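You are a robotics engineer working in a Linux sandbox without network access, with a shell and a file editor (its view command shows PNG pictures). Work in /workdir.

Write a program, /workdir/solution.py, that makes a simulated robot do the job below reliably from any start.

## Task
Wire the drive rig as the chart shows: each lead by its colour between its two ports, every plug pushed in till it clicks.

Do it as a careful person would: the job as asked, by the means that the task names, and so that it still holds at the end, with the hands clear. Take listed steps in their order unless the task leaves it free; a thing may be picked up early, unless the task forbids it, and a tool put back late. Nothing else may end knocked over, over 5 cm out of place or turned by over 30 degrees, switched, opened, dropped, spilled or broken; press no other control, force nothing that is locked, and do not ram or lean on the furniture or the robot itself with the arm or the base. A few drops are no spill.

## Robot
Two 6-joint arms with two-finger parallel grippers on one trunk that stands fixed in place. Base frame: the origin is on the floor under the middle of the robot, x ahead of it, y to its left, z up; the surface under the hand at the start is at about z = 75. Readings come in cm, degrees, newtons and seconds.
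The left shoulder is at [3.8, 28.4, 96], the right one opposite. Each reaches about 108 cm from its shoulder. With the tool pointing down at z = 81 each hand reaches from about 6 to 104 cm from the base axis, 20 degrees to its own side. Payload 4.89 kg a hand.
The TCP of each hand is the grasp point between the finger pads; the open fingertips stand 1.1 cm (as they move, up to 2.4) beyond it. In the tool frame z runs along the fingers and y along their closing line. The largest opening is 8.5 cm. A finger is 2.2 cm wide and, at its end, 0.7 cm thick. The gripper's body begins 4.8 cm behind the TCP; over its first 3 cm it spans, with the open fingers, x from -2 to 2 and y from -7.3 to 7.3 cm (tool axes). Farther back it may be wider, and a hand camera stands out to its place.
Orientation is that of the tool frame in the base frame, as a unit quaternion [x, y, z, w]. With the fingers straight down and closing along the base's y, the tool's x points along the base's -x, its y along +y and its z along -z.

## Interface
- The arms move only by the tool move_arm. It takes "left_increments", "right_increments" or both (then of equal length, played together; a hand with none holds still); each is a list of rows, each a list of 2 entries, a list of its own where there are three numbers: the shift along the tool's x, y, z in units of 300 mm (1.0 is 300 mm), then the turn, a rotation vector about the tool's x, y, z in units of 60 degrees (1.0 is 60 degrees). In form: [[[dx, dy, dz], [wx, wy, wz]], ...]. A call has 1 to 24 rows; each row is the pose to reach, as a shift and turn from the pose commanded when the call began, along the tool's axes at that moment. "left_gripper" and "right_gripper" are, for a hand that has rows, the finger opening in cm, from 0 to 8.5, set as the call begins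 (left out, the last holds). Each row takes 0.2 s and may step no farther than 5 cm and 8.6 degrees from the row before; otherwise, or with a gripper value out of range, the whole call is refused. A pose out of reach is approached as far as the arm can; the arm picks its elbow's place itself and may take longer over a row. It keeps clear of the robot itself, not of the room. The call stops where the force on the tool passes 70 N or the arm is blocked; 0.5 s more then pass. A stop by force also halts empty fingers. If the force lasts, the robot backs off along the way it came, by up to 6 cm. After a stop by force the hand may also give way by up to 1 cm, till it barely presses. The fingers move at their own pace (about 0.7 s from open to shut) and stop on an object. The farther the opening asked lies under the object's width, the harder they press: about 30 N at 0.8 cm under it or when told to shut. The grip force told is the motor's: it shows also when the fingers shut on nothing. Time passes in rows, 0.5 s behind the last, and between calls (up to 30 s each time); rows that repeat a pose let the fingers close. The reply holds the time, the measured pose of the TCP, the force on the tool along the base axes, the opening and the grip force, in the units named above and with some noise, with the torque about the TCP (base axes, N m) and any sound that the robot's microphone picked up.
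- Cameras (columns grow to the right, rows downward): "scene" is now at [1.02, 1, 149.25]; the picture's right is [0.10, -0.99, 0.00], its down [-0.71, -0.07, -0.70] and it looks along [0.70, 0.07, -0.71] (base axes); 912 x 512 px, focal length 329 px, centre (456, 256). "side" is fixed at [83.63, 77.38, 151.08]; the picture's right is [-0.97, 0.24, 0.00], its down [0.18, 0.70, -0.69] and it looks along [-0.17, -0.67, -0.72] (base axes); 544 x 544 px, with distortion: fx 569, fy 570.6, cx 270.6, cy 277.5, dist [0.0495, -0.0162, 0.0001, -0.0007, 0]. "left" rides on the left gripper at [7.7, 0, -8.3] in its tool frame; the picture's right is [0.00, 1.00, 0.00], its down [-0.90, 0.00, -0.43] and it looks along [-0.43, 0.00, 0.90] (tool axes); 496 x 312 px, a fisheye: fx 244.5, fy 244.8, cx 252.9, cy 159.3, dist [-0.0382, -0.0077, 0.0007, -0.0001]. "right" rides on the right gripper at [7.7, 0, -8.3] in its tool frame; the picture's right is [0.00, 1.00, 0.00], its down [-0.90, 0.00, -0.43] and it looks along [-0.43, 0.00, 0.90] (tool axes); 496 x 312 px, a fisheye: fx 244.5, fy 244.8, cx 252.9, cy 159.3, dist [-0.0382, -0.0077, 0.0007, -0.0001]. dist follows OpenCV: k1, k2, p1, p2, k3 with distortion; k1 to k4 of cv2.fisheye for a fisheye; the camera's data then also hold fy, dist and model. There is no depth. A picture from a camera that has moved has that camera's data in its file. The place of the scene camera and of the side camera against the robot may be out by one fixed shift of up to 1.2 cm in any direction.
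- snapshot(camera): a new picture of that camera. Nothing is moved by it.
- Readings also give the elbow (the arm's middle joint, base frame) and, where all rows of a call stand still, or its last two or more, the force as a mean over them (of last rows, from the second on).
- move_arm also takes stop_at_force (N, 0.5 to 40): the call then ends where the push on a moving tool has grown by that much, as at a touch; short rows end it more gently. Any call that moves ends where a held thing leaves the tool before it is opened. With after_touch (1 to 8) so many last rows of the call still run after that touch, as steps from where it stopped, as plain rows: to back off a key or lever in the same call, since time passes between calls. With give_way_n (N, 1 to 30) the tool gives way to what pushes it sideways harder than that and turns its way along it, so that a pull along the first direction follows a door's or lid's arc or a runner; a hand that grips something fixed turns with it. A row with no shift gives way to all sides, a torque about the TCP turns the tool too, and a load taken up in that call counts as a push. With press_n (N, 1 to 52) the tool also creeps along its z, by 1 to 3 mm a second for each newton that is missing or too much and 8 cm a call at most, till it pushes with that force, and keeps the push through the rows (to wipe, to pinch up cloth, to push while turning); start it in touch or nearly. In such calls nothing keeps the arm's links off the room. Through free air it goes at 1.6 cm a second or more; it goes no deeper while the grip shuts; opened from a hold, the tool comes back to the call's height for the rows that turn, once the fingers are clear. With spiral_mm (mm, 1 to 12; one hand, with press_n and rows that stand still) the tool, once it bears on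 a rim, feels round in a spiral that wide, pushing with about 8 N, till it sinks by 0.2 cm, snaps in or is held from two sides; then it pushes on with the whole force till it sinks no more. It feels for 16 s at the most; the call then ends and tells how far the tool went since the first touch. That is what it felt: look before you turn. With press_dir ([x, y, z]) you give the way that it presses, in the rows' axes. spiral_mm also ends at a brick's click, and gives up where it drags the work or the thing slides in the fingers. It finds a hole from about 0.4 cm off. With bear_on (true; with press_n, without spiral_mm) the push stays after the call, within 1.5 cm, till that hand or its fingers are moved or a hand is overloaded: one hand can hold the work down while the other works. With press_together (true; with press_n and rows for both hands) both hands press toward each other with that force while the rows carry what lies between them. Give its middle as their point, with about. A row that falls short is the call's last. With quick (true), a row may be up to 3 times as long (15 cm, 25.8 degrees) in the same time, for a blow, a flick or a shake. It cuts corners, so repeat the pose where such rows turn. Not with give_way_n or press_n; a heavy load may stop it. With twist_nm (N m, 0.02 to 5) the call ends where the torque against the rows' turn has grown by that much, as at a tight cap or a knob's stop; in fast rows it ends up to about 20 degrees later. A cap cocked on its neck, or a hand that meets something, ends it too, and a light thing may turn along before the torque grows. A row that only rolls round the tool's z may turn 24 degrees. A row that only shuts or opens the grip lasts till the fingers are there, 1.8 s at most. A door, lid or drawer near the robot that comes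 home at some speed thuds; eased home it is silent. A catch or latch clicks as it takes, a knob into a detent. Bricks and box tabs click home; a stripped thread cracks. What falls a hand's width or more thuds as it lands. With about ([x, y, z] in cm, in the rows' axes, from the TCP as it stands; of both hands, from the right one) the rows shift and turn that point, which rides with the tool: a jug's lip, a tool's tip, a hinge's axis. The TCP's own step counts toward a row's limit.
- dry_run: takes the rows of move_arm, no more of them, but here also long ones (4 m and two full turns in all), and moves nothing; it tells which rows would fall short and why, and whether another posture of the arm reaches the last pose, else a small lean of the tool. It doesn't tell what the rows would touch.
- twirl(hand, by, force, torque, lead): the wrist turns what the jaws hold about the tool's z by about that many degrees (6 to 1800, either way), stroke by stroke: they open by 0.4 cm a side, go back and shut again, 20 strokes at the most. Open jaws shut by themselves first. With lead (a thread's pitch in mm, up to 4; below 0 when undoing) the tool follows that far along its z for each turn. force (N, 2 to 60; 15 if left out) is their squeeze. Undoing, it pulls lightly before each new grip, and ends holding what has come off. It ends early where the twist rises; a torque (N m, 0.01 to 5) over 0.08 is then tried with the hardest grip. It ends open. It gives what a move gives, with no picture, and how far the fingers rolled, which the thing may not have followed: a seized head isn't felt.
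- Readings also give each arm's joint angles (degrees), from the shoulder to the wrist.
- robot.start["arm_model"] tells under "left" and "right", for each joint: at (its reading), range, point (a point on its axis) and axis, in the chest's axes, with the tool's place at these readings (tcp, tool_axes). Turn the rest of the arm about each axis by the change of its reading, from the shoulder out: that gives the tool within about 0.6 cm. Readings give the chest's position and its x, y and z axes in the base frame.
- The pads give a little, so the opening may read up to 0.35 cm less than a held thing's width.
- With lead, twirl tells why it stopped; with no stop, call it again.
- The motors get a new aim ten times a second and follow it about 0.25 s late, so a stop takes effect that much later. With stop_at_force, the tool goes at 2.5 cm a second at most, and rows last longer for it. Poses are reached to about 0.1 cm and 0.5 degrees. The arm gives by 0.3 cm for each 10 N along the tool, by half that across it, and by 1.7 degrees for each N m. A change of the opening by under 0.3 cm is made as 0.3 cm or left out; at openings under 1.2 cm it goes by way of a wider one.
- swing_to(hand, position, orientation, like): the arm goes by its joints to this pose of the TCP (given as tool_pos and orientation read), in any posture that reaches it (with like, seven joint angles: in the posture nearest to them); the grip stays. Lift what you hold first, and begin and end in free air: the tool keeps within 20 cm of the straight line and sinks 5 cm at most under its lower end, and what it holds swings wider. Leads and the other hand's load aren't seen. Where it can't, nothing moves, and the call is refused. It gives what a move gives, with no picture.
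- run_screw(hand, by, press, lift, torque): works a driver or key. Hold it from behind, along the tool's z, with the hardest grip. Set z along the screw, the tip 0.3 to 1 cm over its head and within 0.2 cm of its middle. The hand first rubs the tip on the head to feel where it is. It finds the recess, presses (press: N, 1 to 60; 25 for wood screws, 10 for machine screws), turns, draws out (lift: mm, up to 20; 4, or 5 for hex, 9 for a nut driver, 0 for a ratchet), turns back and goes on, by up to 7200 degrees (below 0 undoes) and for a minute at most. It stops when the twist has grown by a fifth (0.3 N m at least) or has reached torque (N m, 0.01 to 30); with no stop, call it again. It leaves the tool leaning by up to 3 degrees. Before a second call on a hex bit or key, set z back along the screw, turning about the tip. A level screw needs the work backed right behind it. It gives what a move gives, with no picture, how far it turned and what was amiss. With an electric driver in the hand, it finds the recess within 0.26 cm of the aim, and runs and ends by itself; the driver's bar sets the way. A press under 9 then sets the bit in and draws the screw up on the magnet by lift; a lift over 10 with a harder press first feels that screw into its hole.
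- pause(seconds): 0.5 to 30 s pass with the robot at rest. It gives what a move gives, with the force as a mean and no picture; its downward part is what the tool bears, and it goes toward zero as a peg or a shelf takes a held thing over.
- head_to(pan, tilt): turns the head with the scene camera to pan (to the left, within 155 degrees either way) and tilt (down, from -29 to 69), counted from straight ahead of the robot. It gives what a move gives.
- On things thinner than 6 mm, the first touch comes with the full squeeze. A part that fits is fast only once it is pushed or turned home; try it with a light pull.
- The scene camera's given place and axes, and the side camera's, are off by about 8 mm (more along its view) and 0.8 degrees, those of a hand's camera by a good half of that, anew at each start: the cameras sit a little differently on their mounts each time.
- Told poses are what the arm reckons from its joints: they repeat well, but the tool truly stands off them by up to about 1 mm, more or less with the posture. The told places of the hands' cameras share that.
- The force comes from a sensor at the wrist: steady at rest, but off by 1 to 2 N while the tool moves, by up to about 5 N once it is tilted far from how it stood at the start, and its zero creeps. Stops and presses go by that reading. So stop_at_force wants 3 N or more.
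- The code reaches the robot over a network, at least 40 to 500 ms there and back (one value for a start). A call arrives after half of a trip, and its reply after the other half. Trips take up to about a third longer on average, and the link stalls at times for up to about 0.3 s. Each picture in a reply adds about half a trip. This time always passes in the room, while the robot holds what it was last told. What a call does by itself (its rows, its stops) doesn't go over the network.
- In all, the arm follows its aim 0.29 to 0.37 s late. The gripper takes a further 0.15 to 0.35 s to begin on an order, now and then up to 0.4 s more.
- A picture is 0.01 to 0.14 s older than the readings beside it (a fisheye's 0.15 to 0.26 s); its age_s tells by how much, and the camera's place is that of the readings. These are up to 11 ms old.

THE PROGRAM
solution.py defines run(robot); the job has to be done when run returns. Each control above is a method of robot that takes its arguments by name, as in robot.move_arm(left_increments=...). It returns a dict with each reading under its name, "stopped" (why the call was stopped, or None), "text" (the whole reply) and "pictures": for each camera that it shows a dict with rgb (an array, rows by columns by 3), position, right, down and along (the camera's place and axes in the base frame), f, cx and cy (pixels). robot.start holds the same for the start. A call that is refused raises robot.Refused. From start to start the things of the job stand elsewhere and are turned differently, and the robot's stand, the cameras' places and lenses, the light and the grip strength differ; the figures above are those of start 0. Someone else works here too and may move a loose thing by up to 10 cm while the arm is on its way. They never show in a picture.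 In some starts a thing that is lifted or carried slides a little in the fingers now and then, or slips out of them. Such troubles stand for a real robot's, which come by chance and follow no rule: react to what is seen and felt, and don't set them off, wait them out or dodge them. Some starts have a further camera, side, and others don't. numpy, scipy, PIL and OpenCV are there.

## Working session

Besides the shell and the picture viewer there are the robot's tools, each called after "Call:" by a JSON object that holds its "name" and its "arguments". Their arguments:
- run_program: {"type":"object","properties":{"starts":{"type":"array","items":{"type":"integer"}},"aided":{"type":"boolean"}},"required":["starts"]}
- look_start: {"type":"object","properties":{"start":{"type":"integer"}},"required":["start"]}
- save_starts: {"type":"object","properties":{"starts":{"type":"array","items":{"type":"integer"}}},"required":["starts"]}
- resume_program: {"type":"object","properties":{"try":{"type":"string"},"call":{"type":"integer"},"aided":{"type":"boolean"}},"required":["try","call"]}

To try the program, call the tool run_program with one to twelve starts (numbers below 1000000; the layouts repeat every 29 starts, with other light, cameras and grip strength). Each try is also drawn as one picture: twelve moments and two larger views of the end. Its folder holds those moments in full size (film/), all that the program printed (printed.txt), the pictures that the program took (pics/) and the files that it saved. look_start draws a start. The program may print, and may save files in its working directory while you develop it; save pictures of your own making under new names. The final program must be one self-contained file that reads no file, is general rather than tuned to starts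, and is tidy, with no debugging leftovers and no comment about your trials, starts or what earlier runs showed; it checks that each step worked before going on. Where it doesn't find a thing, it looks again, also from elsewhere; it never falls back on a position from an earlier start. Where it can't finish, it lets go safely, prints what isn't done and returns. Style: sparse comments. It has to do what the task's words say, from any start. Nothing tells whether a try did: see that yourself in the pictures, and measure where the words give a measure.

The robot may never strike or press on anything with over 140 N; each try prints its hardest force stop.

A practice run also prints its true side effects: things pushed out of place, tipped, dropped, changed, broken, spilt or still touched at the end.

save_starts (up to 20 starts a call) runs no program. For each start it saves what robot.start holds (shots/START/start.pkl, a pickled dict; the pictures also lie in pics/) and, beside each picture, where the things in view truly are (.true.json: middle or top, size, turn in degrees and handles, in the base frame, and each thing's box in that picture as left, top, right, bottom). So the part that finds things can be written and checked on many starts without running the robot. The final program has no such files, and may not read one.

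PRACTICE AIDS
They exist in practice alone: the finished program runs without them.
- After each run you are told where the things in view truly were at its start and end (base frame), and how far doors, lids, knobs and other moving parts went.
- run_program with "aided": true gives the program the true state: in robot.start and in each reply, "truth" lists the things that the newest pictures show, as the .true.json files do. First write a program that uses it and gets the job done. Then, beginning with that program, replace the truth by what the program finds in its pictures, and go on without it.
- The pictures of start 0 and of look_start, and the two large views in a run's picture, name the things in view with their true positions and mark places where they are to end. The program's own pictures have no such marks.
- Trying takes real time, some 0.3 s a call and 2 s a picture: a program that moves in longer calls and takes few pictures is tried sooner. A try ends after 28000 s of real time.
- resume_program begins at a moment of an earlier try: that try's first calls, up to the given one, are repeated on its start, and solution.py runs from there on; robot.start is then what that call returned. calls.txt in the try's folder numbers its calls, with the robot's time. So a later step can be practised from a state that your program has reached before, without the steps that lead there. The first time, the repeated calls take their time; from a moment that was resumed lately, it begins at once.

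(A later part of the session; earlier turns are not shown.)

Call:
{"name": "run_program", "arguments": {"starts": [99,100,101,102,103,104,105,106,107,108,109,110]}}

```text
start 99: the program ran to its end; ended at 970 s after 504 calls; force stops 0; side effects: none; picture: runs/021_start99/film.png
truly, at the start (base frame, cm): red lead middle [85.0, 23.8, 75.3]; red plug middle [89.2, 39.5, 75.7], turned -11.0 degrees; red plug middle [82.0, 7.8, 75.7], turned 176.0 degrees; yellow lead middle [54.0, -9.4, 75.3]; yellow plug middle [47.4, 5.6, 75.7], turned 24.0 degrees; yellow plug middle [60.7, -24.4, 75.7], turned -156.0 degrees; green lead middle [82.6, 29.4, 75.4]; green plug middle [78.5, 45.2, 75.7], turned 12.0 degrees; green plug middle [87.5, 13.8, 75.7], turned -165.0 degrees; blue lead middle [85.1, -24.5, 75.3]; blue plug middle [83.0, -8.0, 75.7], turned 6.0 degrees; blue plug middle [87.6, -40.9, 75.7], turned -171.0 degrees; white lead middle [79.9, -15.8, 75.3]; white plug middle [82.6, 0.6, 75.7], turned -11.0 degrees; white plug middle [77.5, -32.2, 75.7], turned 171.0 degrees
truly, at the end (base frame, cm): red lead middle [81.2, 23.1, 77.0]; red plug middle [88.6, 32.5, 78.6], turned -90.0 degrees; red plug middle [88.6, 13.5, 78.6], turned -90.0 degrees; yellow lead middle [80.3, 15.7, 77.1]; yellow plug middle [88.6, 23.0, 78.6], turned -90.0 degrees; yellow plug middle [88.6, 8.5, 78.7], turned -90.0 degrees; green lead middle [80.4, -4.2, 77.0]; green plug middle [88.6, 3.5, 78.6], turned -90.0 degrees; green plug middle [88.6, -11.0, 78.6], turned -90.0 degrees; blue lead middle [81.1, -11.0, 77.1]; blue plug middle [88.8, -1.5, 78.6], turned -90.0 degrees; blue plug middle [88.8, -20.5, 78.6], turned -90.0 degrees; white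 lead middle [79.8, -30.2, 76.9]; white plug middle [88.8, -25.5, 78.6], turned -90.0 degrees; white plug middle [88.8, -35.0, 78.6], turned -90.0 degrees
All five leads are plugged in.

start 100: the program ran to its end; ended at 890 s after 479 calls; force stops 0; side effects: none; picture: runs/021_start100/film.png
truly, at the start (base frame, cm): red lead middle [77.8, 24.0, 75.3]; red plug middle [74.9, 40.2, 75.7], turned 10.0 degrees; red plug middle [80.6, 7.9, 75.7], turned -170.0 degrees; yellow lead middle [61.1, -16.8, 75.3]; yellow plug middle [57.2, -0.8, 75.7], turned 14.0 degrees; yellow plug middle [65.0, -32.8, 75.7], turned -166.0 degrees; green lead middle [67.8, 21.1, 75.3]; green plug middle [69.6, 37.5, 75.7], turned -7.0 degrees; green plug middle [65.8, 4.8, 75.7], turned 173.0 degrees; blue lead middle [75.9, -23.5, 75.3]; blue plug middle [76.8, -6.9, 75.7], turned -3.0 degrees; blue plug middle [75.0, -40.1, 75.7], turned 177.0 degrees; white lead middle [80.5, -20.6, 75.3]; white plug middle [81.2, -4.0, 75.7], turned -3.0 degrees; white plug middle [79.8, -37.1, 75.7], turned 177.0 degrees
truly, at the end (base frame, cm): red lead middle [76.1, 23.0, 77.0]; red plug middle [83.6, 32.5, 78.6], turned -90.0 degrees; red plug middle [83.6, 13.5, 78.6], turned -90.0 degrees; yellow lead middle [75.3, 15.8, 76.9]; yellow plug middle [83.6, 23.0, 78.6], turned -90.0 degrees; yellow plug middle [83.6, 8.5, 78.6], turned -90.0 degrees; green lead middle [75.3, -3.7, 76.9]; green plug middle [83.6, 3.5, 78.6], turned -90.0 degrees; green plug middle [83.6, -11.0, 78.6], turned -90.0 degrees; blue lead middle [76.2, -11.2, 77.0]; blue plug middle [83.8, -1.5, 78.6], turned -90.0 degrees; blue plug middle [83.8, -20.5, 78.6], turned -90.0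 degrees; white lead middle [74.8, -29.9, 76.9]; white plug middle [83.8, -25.5, 78.6], turned -90.0 degrees; white plug middle [83.8, -35.0, 78.6], turned -90.0 degrees
white lead: it slipped out of the fingers
All five leads are plugged in.

start 101: the program ran to its end; ended at 1141 s after 626 calls; force stops 0; side effects: none; picture: runs/021_start101/film.png
truly, at the start (base frame, cm): red lead middle [75.0, 20.1, 75.4]; red plug middle [74.7, 36.5, 75.7], turned 1.0 degrees; red plug middle [75.0, 3.6, 75.7], turned -180.0 degrees; yellow lead middle [50.3, -15.2, 75.3]; yellow plug middle [50.2, 1.2, 75.7], turned 0.0 degrees; yellow plug middle [50.3, -31.6, 75.7], turned -180.0 degrees; green lead middle [74.5, 26.8, 75.3]; green plug middle [71.1, 42.9, 75.7], turned 12.0 degrees; green plug middle [77.8, 10.8, 75.7], turned -169.0 degrees; blue lead middle [63.4, -20.7, 75.3]; blue plug middle [61.6, -4.2, 75.7], turned 7.0 degrees; blue plug middle [65.4, -37.2, 75.7], turned -172.0 degrees; white lead middle [67.3, -13.8, 75.3]; white plug middle [68.9, 2.8, 75.7], turned -6.0 degrees; white plug middle [65.7, -30.3, 75.7], turned 176.0 degrees
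truly, at the end (base frame, cm): red lead middle [76.4, 18.7, 77.1]; red plug middle [83.6, 27.5, 78.6], turned -90.0 degrees; red plug middle [83.6, 8.5, 78.6], turned -90.0 degrees; yellow lead middle [76.8, 13.1, 76.9]; yellow plug middle [83.6, 18.0, 78.6], turned -90.0 degrees; yellow plug middle [83.6, 3.4, 78.6], turned -89.0 degrees; green lead middle [75.4, -8.3, 76.9]; green plug middle [83.6, -1.5, 78.5], turned -90.0 degrees; green plug middle [83.6, -16.0, 78.6], turned -90.0 degrees; blue lead middle [76.2, -16.0, 76.9]; blue plug middle [83.8, -6.5, 78.6], turned -90.0 degrees; blue plug middle [83.8, -25.5, 78.6], turned -90.0 degrees; white lead middle [74.8, -35.2, 76.9]; white plug middle [83.8, -30.5, 78.6], turned -90.0 degrees; white plug middle [83.8, -40.0, 78.6], turned -90.0 degrees
red lead: it slipped out of the fingers
red lead: it did not go home
All five leads are plugged in.

start 102: the program ran to its end; ended at 780 s after 425 calls; force stops 0; side effects: none; picture: runs/021_start102/film.png
truly, at the start (base frame, cm): red lead middle [87.0, 33.6, 75.3]; red plug middle [89.8, 49.8, 75.7], turned -10.0 degrees; red plug middle [84.2, 17.4, 75.7], turned 170.0 degrees; yellow lead middle [70.4, -24.8, 75.3]; yellow plug middle [66.9, -8.8, 75.7], turned 12.0 degrees; yellow plug middle [73.9, -40.9, 75.7], turned -168.0 degrees; green lead middle [74.5, 22.6, 75.3]; green plug middle [69.9, 38.3, 75.7], turned 16.0 degrees; green plug middle [79.0, 6.8, 75.7], turned -164.0 degrees; blue lead middle [89.0, -9.5, 75.3]; blue plug middle [89.2, 7.1, 75.7], turned -1.0 degrees; blue plug middle [88.8, -26.1, 75.7], turned 179.0 degrees; white lead middle [80.0, -3.7, 75.3]; white plug middle [73.5, 11.6, 75.7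], turned 23.0 degrees; white plug middle [86.5, -18.9, 75.7], turned -157.0 degrees
truly, at the end (base frame, cm): red lead middle [81.1, 28.0, 77.1]; red plug middle [88.6, 37.5, 78.6], turned -90.0 degrees; red plug middle [88.6, 18.5, 78.6], turned -90.0 degrees; yellow lead middle [80.3, 20.7, 77.0]; yellow plug middle [88.6, 28.0, 78.6], turned -90.0 degrees; yellow plug middle [88.6, 13.5, 78.6], turned -89.0 degrees; green lead middle [80.3, 1.2, 76.9]; green plug middle [88.6, 8.5, 78.6], turned -90.0 degrees; green plug middle [88.6, -6.0, 78.6], turned -90.0 degrees; blue lead middle [81.1, -6.0, 77.3]; blue plug middle [88.8, 3.5, 78.6], turned -90.0 degrees; blue plug middle [88.8, -15.5, 78.6], turned -90.0 degrees; white lead middle [79.8, -25.2, 76.9]; white plug middle [88.8, -20.5, 78.6], turned -90.0 degrees; white plug middle [88.8, -30.0, 78.6], turned -90.0 degrees
All five leads are plugged in.

start 103: the program ran to its end; ended at 818 s after 456 calls; force stops 0; side effects: none; picture: runs/021_start103/film.png
truly, at the start (base frame, cm): red lead middle [71.2, 24.8, 75.3]; red plug middle [70.9, 41.2, 75.7], turned 1.0 degrees; red plug middle [71.5, 8.4, 75.7], turned -179.0 degrees; yellow lead middle [75.6, -25.9, 75.3]; yellow plug middle [74.0, -9.6, 75.7], turned 5.0 degrees; yellow plug middle [77.1, -42.3, 75.7], turned -175.0 degrees; green lead middle [61.0, 21.7, 75.3]; green plug middle [56.7, 37.5, 75.7], turned 15.0 degrees; green plug middle [65.3, 5.8, 75.7], turned -165.0 degrees; blue lead middle [73.9, -15.1, 76.2]; blue plug middle [70.0, 0.7, 75.7], turned -158.0 degrees; blue plug middle [72.3, -31.2, 75.7], turned -19.0 degrees; white lead middle [78.6, -7.5, 75.3]; white plug middle [78.4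, 9.1, 75.7], turned 1.0 degrees; white plug middle [79.1, -24.0, 75.7], turned 180.0 degrees
truly, at the end (base frame, cm): red lead middle [76.1, 27.9, 77.0]; red plug middle [83.6, 37.5, 78.6], turned -90.0 degrees; red plug middle [83.6, 18.5, 78.6], turned -90.0 degrees; yellow lead middle [75.3, 20.7, 76.9]; yellow plug middle [83.6, 28.0, 78.6], turned -90.0 degrees; yellow plug middle [83.6, 13.5, 78.6], turned -90.0 degrees; green lead middle [75.2, 1.2, 77.2]; green plug middle [83.6, 8.5, 78.6], turned -90.0 degrees; green plug middle [83.6, -6.0, 78.6], turned -90.0 degrees; blue lead middle [76.2, -6.0, 77.7]; blue plug middle [83.8, 3.5, 78.6], turned 90.0 degrees; blue plug middle [83.8, -15.5, 78.6], turned 90.0 degrees; white lead middle [74.8, -24.8, 76.8]; white plug middle [83.8, -20.5, 78.6], turned -90.0 degrees; white plug middle [83.8, -30.0, 78.6], turned -90.0 degrees
All five leads are plugged in.

start 104: the program ran to its end; ended at 991 s after 493 calls; force stops 0; side effects: none; picture: runs/021_start104/film.png
truly, at the start (base frame, cm): red lead middle [72.2, 11.8, 75.3]; red plug middle [68.0, 27.7, 75.7], turned 15.0 degrees; red plug middle [75.0, -4.3, 75.7], turned -174.0 degrees; yellow lead middle [53.8, -24.6, 75.3]; yellow plug middle [52.2, -8.3, 75.7], turned 6.0 degrees; yellow plug middle [55.5, -41.0, 75.7], turned -174.0 degrees; green lead middle [72.8, 28.9, 75.3]; green plug middle [70.2, 45.1, 75.7], turned 9.0 degrees; green plug middle [75.4, 12.7, 75.7], turned -171.0 degrees; blue lead middle [74.0, -31.9, 75.2]; blue plug middle [75.2, -15.4, 75.7], turned -3.0 degrees; blue plug middle [72.8, -48.4, 75.7], turned 176.0 degrees; white lead middle [74.0, -23.7, 75.4]; white plug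 middle [71.2, -7.3, 75.7], turned 4.0 degrees; white plug middle [77.0, -40.0, 75.7], turned -174.0 degrees
truly, at the end (base frame, cm): red lead middle [71.1, 18.0, 77.3]; red plug middle [78.6, 27.5, 78.6], turned -90.0 degrees; red plug middle [78.6, 8.5, 78.6], turned -90.0 degrees; yellow lead middle [70.3, 10.7, 76.9]; yellow plug middle [78.6, 18.0, 78.6], turned -90.0 degrees; yellow plug middle [78.6, 3.5, 78.6], turned -89.0 degrees; green lead middle [70.3, -8.7, 77.0]; green plug middle [78.6, -1.5, 78.6], turned -90.0 degrees; green plug middle [78.6, -16.0, 78.6], turned -90.0 degrees; blue lead middle [71.1, -15.9, 77.1]; blue plug middle [78.8, -6.5, 78.6], turned -90.0 degrees; blue plug middle [78.8, -25.5, 78.6], turned -90.0 degrees; white lead middle [69.8, -35.2, 76.9]; white plug middle [78.8, -30.5, 78.6], turned -90.0 degrees; white plug middle [78.8, -40.0, 78.6], turned -90.0 degrees
blue lead: the grip missed
All five leads are plugged in.

start 105: the program ran to its end; ended at 763 s after 440 calls; force stops 0; side effects: none; picture: runs/021_start105/film.png
truly, at the start (base frame, cm): red lead middle [84.2, 30.4, 75.3]; red plug middle [86.8, 46.6, 75.7], turned -8.0 degrees; red plug middle [81.6, 14.2, 75.7], turned 171.0 degrees; yellow lead middle [70.1, -17.9, 75.3]; yellow plug middle [71.2, -1.5, 75.7], turned -4.0 degrees; yellow plug middle [68.9, -34.3, 75.7], turned 176.0 degrees; green lead middle [83.0, 37.7, 75.4]; green plug middle [77.0, 53.0, 75.7], turned 21.0 degrees; green plug middle [88.8, 22.4, 75.7], turned -159.0 degrees; blue lead middle [77.4, -4.7, 75.3]; blue plug middle [74.2, 11.6, 75.7], turned 11.0 degrees; blue plug middle [80.5, -21.0, 75.7], turned -169.0 degrees; white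 lead middle [62.9, -7.9, 75.3]; white plug middle [61.6, 8.6, 75.7], turned 5.0 degrees; white plug middle [64.2, -24.5, 75.7], turned -175.0 degrees
truly, at the end (base frame, cm): red lead middle [81.1, 27.9, 77.2]; red plug middle [88.6, 37.5, 78.6], turned -90.0 degrees; red plug middle [88.6, 18.5, 78.6], turned -90.0 degrees; yellow lead middle [80.3, 20.7, 76.8]; yellow plug middle [88.6, 28.0, 78.6], turned -90.0 degrees; yellow plug middle [88.6, 13.5, 78.6], turned -90.0 degrees; green lead middle [80.4, 0.8, 76.9]; green plug middle [88.6, 8.5, 78.5], turned -90.0 degrees; green plug middle [88.6, -6.0, 78.6], turned -90.0 degrees; blue lead middle [81.1, -6.0, 77.0]; blue plug middle [88.8, 3.5, 78.6], turned -90.0 degrees; blue plug middle [88.8, -15.5, 78.6], turned -90.0 degrees; white lead middle [79.8, -25.2, 76.9]; white plug middle [88.8, -20.5, 78.6], turned -90.0 degrees; white plug middle [88.8, -30.0, 78.6], turned -90.0 degrees
All five leads are plugged in.

start 106: the program ran to its end; ended at 778 s after 438 calls; force stops 0; side effects: none; picture: runs/021_start106/film.png
truly, at the start (base frame, cm): red lead middle [80.4, 23.5, 75.3]; red plug middle [83.0, 39.7, 75.7], turned -9.0 degrees; red plug middle [77.8, 7.3, 75.7], turned 171.0 degrees; yellow lead middle [71.3, -24.7, 75.3]; yellow plug middle [67.1, -8.8, 75.7], turned 15.0 degrees; yellow plug middle [75.4, -40.6, 75.7], turned -165.0 degrees; green lead middle [62.1, 18.2, 75.3]; green plug middle [56.6, 33.7, 75.7], turned 19.0 degrees; green plug middle [67.5, 2.7, 75.7], turned -161.0 degrees; blue lead middle [83.5, -11.4, 75.3]; blue plug middle [87.5, 4.7, 75.7], turned -14.0 degrees; blue plug middle [79.5, -27.5, 75.7], turned 166.0 degrees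; white lead middle [77.2, -16.5, 75.3]; white plug middle [78.9, 0.0, 75.7], turned -6.0 degrees; white plug middle [75.5, -33.0, 75.7], turned 174.0 degrees
truly, at the end (base frame, cm): red lead middle [81.1, 28.0, 77.0]; red plug middle [88.6, 37.5, 78.6], turned -90.0 degrees; red plug middle [88.6, 18.5, 78.6], turned -90.0 degrees; yellow lead middle [80.3, 20.8, 77.0]; yellow plug middle [88.6, 28.0, 78.6], turned -90.0 degrees; yellow plug middle [88.6, 13.5, 78.6], turned -90.0 degrees; green lead middle [80.2, 1.2, 77.0]; green plug middle [88.6, 8.5, 78.6], turned -90.0 degrees; green plug middle [88.6, -6.0, 78.6], turned -90.0 degrees; blue lead middle [81.1, -6.0, 77.1]; blue plug middle [88.8, 3.5, 78.6], turned -90.0 degrees; blue plug middle [88.8, -15.5, 78.6], turned -90.0 degrees; white lead middle [79.8, -25.1, 76.8]; white plug middle [88.8, -20.5, 78.6], turned -90.0 degrees; white plug middle [88.8, -30.0, 78.6], turned -90.0 degrees
All five leads are plugged in.

start 107: the program ran to its end; ended at 810 s after 483 calls; force stops 0; side effects: none; picture: runs/021_start107/film.png
truly, at the start (base frame, cm): red lead middle [72.9, 20.5, 75.3]; red plug middle [72.6, 36.9, 75.7], turned 1.0 degrees; red plug middle [73.3, 4.1, 75.7], turned -179.0 degrees; yellow lead middle [51.7, -6.5, 75.3]; yellow plug middle [55.7, 9.4, 75.7], turned -14.0 degrees; yellow plug middle [47.6, -22.4, 75.7], turned 166.0 degrees; green lead middle [76.3, 40.8, 75.3]; green plug middle [75.8, 57.2, 75.7], turned 2.0 degrees; green plug middle [76.7, 24.4, 75.7], turned -178.0 degrees; blue lead middle [81.7, -22.8, 75.3]; blue plug middle [80.3, -6.2, 75.7], turned 5.0 degrees; blue plug middle [83.0, -39.3, 75.7], turned -175.0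 degrees; white lead middle [70.3, -17.4, 75.3]; white plug middle [69.5, -0.8, 75.7], turned 3.0 degrees; white plug middle [71.1, -34.0, 75.7], turned -177.0 degrees
truly, at the end (base frame, cm): red lead middle [76.3, 28.3, 76.9]; red plug middle [83.6, 37.5, 78.6], turned -90.0 degrees; red plug middle [83.6, 18.5, 78.6], turned -90.0 degrees; yellow lead middle [75.2, 20.8, 77.1]; yellow plug middle [83.6, 28.0, 78.6], turned -90.0 degrees; yellow plug middle [83.6, 13.5, 78.6], turned -90.0 degrees; green lead middle [75.3, 1.3, 76.8]; green plug middle [83.6, 8.5, 78.6], turned -90.0 degrees; green plug middle [83.6, -6.0, 78.6], turned -90.0 degrees; blue lead middle [76.1, -6.0, 77.2]; blue plug middle [83.8, 3.5, 78.6], turned -90.0 degrees; blue plug middle [83.8, -15.5, 78.6], turned -90.0 degrees; white lead middle [74.8, -24.8, 76.8]; white plug middle [83.8, -20.5, 78.6], turned -90.0 degrees; white plug middle [83.8, -30.0, 78.6], turned -90.0 degrees
All five leads are plugged in.

start 108: the program ran to its end; ended at 708 s after 442 calls; force stops 0; side effects: none; picture: runs/021_start108/film.png
truly, at the start (base frame, cm): red lead middle [74.3, 24.8, 75.3]; red plug middle [76.8, 41.0, 75.7], turned -8.0 degrees; red plug middle [71.9, 8.5, 75.7], turned 172.0 degrees; yellow lead middle [57.5, -5.7, 75.3]; yellow plug middle [52.6, 10.0, 75.7], turned 17.0 degrees; yellow plug middle [62.3, -21.4, 75.7], turned -163.0 degrees; green lead middle [64.0, 16.7, 75.3]; green plug middle [64.0, 33.2, 75.7], turned -1.0 degrees; green plug middle [62.6, 0.4, 75.8], turned 168.0 degrees; blue lead middle [79.3, -15.9, 75.3]; blue plug middle [77.2, 0.6, 75.7], turned 7.0 degrees; blue plug middle [81.4, -32.3, 75.7], turned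 -173.0 degrees; white lead middle [65.0, -8.0, 75.2]; white plug middle [62.6, 8.5, 75.7], turned 8.0 degrees; white plug middle [67.4, -24.4, 75.7], turned -172.0 degrees
truly, at the end (base frame, cm): red lead middle [76.1, 27.9, 77.0]; red plug middle [83.6, 37.5, 78.6], turned -90.0 degrees; red plug middle [83.6, 18.5, 78.6], turned -90.0 degrees; yellow lead middle [75.3, 20.4, 77.0]; yellow plug middle [83.6, 28.0, 78.6], turned -90.0 degrees; yellow plug middle [83.6, 13.5, 78.6], turned -90.0 degrees; green lead middle [75.3, 1.3, 76.8]; green plug middle [83.6, 8.5, 78.6], turned -90.0 degrees; green plug middle [83.6, -6.0, 78.6], turned -90.0 degrees; blue lead middle [76.4, -5.4, 77.1]; blue plug middle [83.8, 3.5, 78.6], turned -90.0 degrees; blue plug middle [83.8, -15.5, 78.6], turned -90.0 degrees; white lead middle [74.8, -25.4, 76.9]; white plug middle [83.8, -20.5, 78.6], turned -90.0 degrees; white plug middle [83.8, -30.0, 78.6], turned -90.0 degrees
All five leads are plugged in.

start 109: the program ran to its end; ended at 718 s after 418 calls; force stops 0; side effects: none; picture: runs/021_start109/film.png
truly, at the start (base frame, cm): red lead middle [75.9, 9.2, 75.3]; red plug middle [71.8, 25.1, 75.7], turned 15.0 degrees; red plug middle [80.1, -6.7, 75.7], turned -165.0 degrees; yellow lead middle [52.7, -26.1, 75.3]; yellow plug middle [48.5, -10.2, 75.7], turned 15.0 degrees; yellow plug middle [56.9, -42.0, 75.7], turned -165.0 degrees; green lead middle [68.7, 20.1, 75.3]; green plug middle [66.2, 36.3, 75.7], turned 9.0 degrees; green plug middle [71.1, 3.8, 75.7], turned -171.0 degrees; blue lead middle [72.2, -22.1, 75.3]; blue plug middle [72.1, -5.5, 75.7], turned 0.0 degrees; blue plug middle [72.3, -38.7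, 75.7], turned -180.0 degrees; white lead middle [66.1, -29.4, 75.3]; white plug middle [62.7, -13.2, 75.7], turned 12.0 degrees; white plug middle [69.5, -45.7, 75.7], turned -168.0 degrees
truly, at the end (base frame, cm): red lead middle [76.1, 13.1, 77.1]; red plug middle [83.6, 22.5, 78.6], turned -90.0 degrees; red plug middle [83.6, 3.5, 78.6], turned -90.0 degrees; yellow lead middle [75.3, 5.8, 77.1]; yellow plug middle [83.6, 13.0, 78.6], turned -90.0 degrees; yellow plug middle [83.6, -1.5, 78.6], turned -90.0 degrees; green lead middle [75.2, -13.7, 77.1]; green plug middle [83.6, -6.5, 78.6], turned -90.0 degrees; green plug middle [83.6, -21.0, 78.6], turned -90.0 degrees; blue lead middle [76.1, -21.0, 77.1]; blue plug middle [83.8, -11.5, 78.6], turned -90.0 degrees; blue plug middle [83.8, -30.5, 78.6], turned -90.0 degrees; white lead middle [74.8, -40.3, 76.9]; white plug middle [83.8, -35.5, 78.6], turned -90.0 degrees; white plug middle [83.8, -45.0, 78.6], turned -90.0 degrees
All five leads are plugged in.

start 110: the program ran to its end; ended at 828 s after 444 calls; force stops 0; side effects: none; picture: runs/021_start110/film.png
truly, at the start (base frame, cm): red lead middle [84.2, 19.7, 75.3]; red plug middle [84.0, 36.1, 75.7], turned 1.0 degrees; red plug middle [84.4, 3.3, 75.7], turned -179.0 degrees; yellow lead middle [59.8, -11.7, 75.3]; yellow plug middle [57.7, 4.6, 75.7], turned 7.0 degrees; yellow plug middle [61.9, -28.0, 75.7], turned -173.0 degrees; green lead middle [64.6, 12.6, 75.3]; green plug middle [62.4, 28.8, 75.7], turned 8.0 degrees; green plug middle [66.8, -3.7, 75.7], turned -172.0 degrees; blue lead middle [83.6, -13.4, 75.3]; blue plug middle [80.0, 2.8, 75.7], turned 12.0 degrees; blue plug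 middle [87.1, -29.7, 75.7], turned -168.0 degrees; white lead middle [78.5, -25.2, 75.3]; white plug middle [84.5, -9.7, 75.7], turned -22.0 degrees; white plug middle [72.4, -40.6, 75.7], turned 159.0 degrees
truly, at the end (base frame, cm): red lead middle [81.1, 22.9, 77.0]; red plug middle [88.6, 32.5, 78.5], turned -90.0 degrees; red plug middle [88.6, 13.5, 78.6], turned -90.0 degrees; yellow lead middle [80.3, 15.8, 77.0]; yellow plug middle [88.6, 23.0, 78.6], turned -90.0 degrees; yellow plug middle [88.6, 8.5, 78.6], turned -90.0 degrees; green lead middle [80.2, -3.7, 77.0]; green plug middle [88.6, 3.5, 78.6], turned -90.0 degrees; green plug middle [88.6, -11.0, 78.6], turned -90.0 degrees; blue lead middle [81.1, -10.9, 77.1]; blue plug middle [88.8, -1.5, 78.6], turned -90.0 degrees; blue plug middle [88.8, -20.5, 78.6], turned -90.0 degrees; white lead middle [79.8, -30.3, 76.9]; white plug middle [88.8, -25.5, 78.6], turned -90.0 degrees; white plug middle [88.8, -35.0, 78.6], turned -90.0 degrees
blue lead: it slipped out of the fingers
All five leads are plugged in.
```

View /workdir/runs/021_start103/film.png

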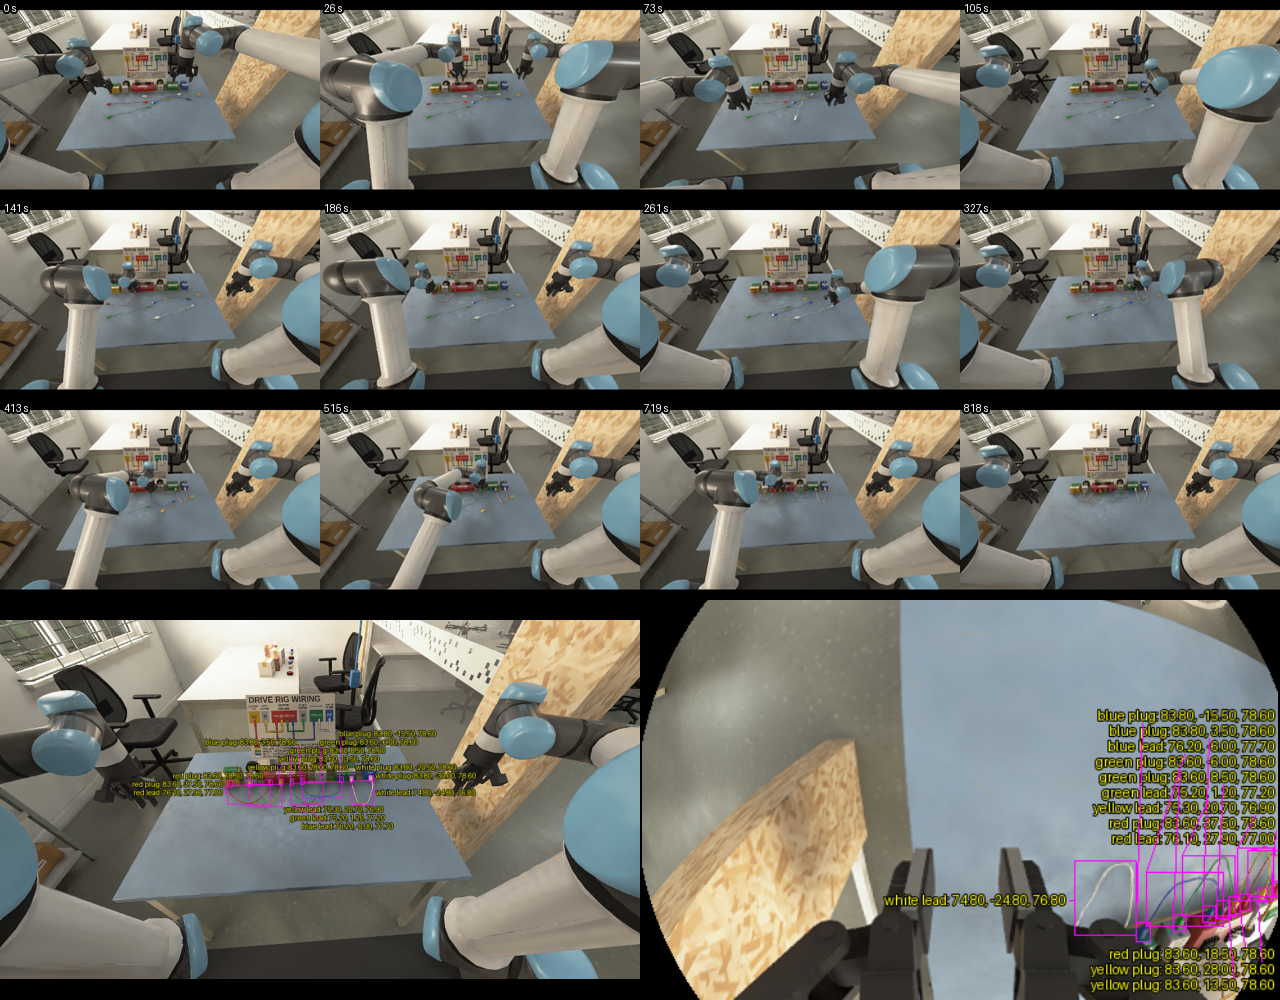

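View /workdir/runs/021_start101/film.png

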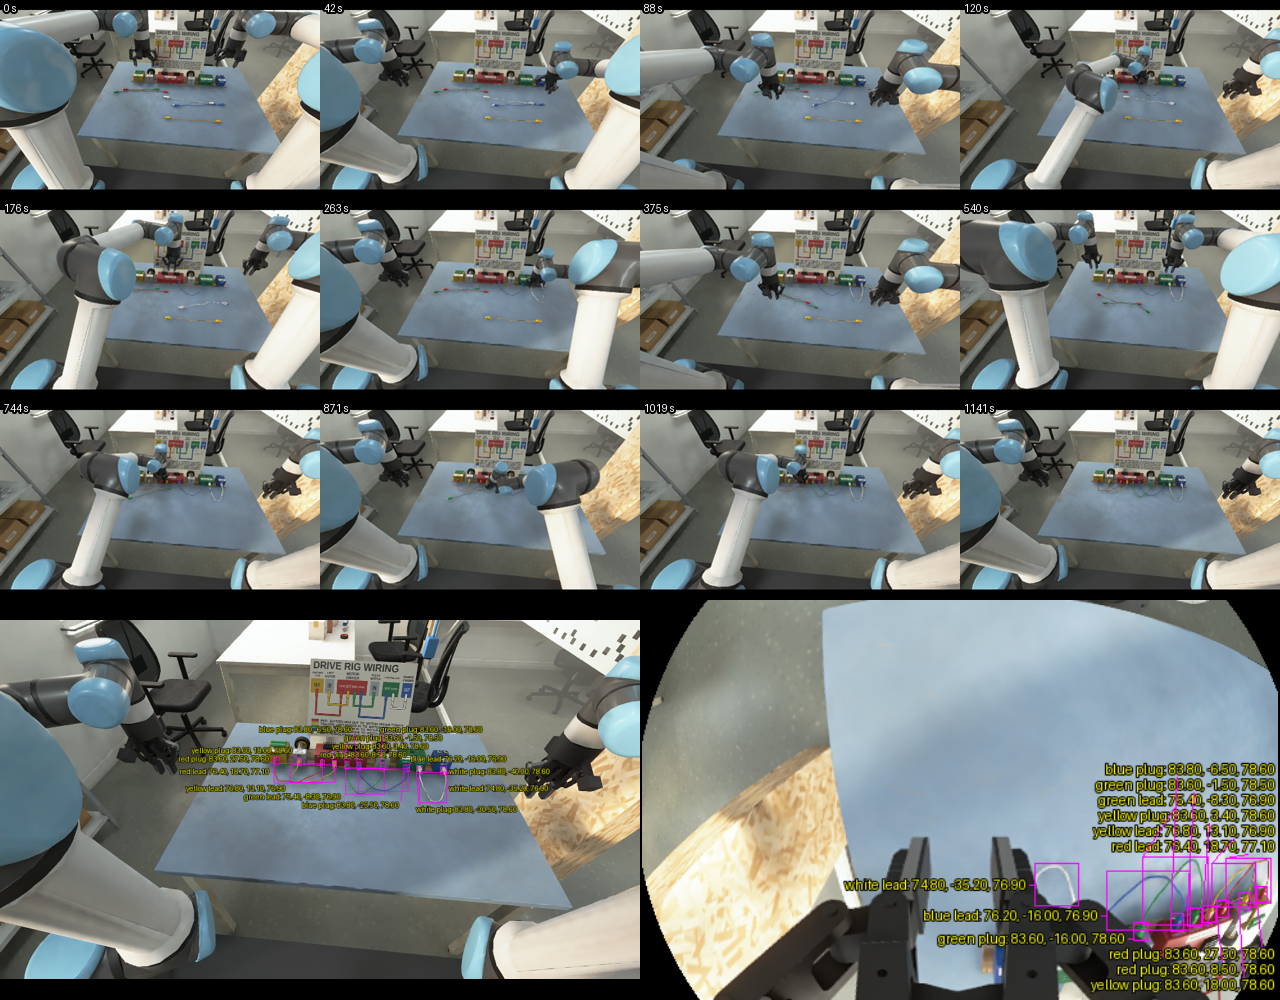

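```bash
cd /workdir; cmp solution.py runs/021_start103/solution.py && echo same; head -5 runs/021_start103/calls.txt | cut -c1-250; for d in runs/021_*; do echo $d $(grep -ciE "snap|click" $d/calls.txt) $(grep -ciE "thud|crack|tear|torn" $d/calls.txt); done; ls runs/021_start103/pics | tail -8
```

```text
same
1 2.4 s move_arm
2 2.6 s snapshot
3 5.8 s move_arm
4 6.0 s snapshot
5 6.9 s snapshot
runs/021_start100 105 0
runs/021_start101 139 0
runs/021_start102 95 0
runs/021_start103 101 0
runs/021_start104 105 0
runs/021_start105 91 0
runs/021_start106 103 0
runs/021_start107 117 0
runs/021_start108 100 0
runs/021_start109 96 0
runs/021_start110 95 0
runs/021_start99 115 0
379_left.json
379_left.png
380_right.json
380_right.png
383_left.json
383_left.png
390_left.json
390_left.png
```

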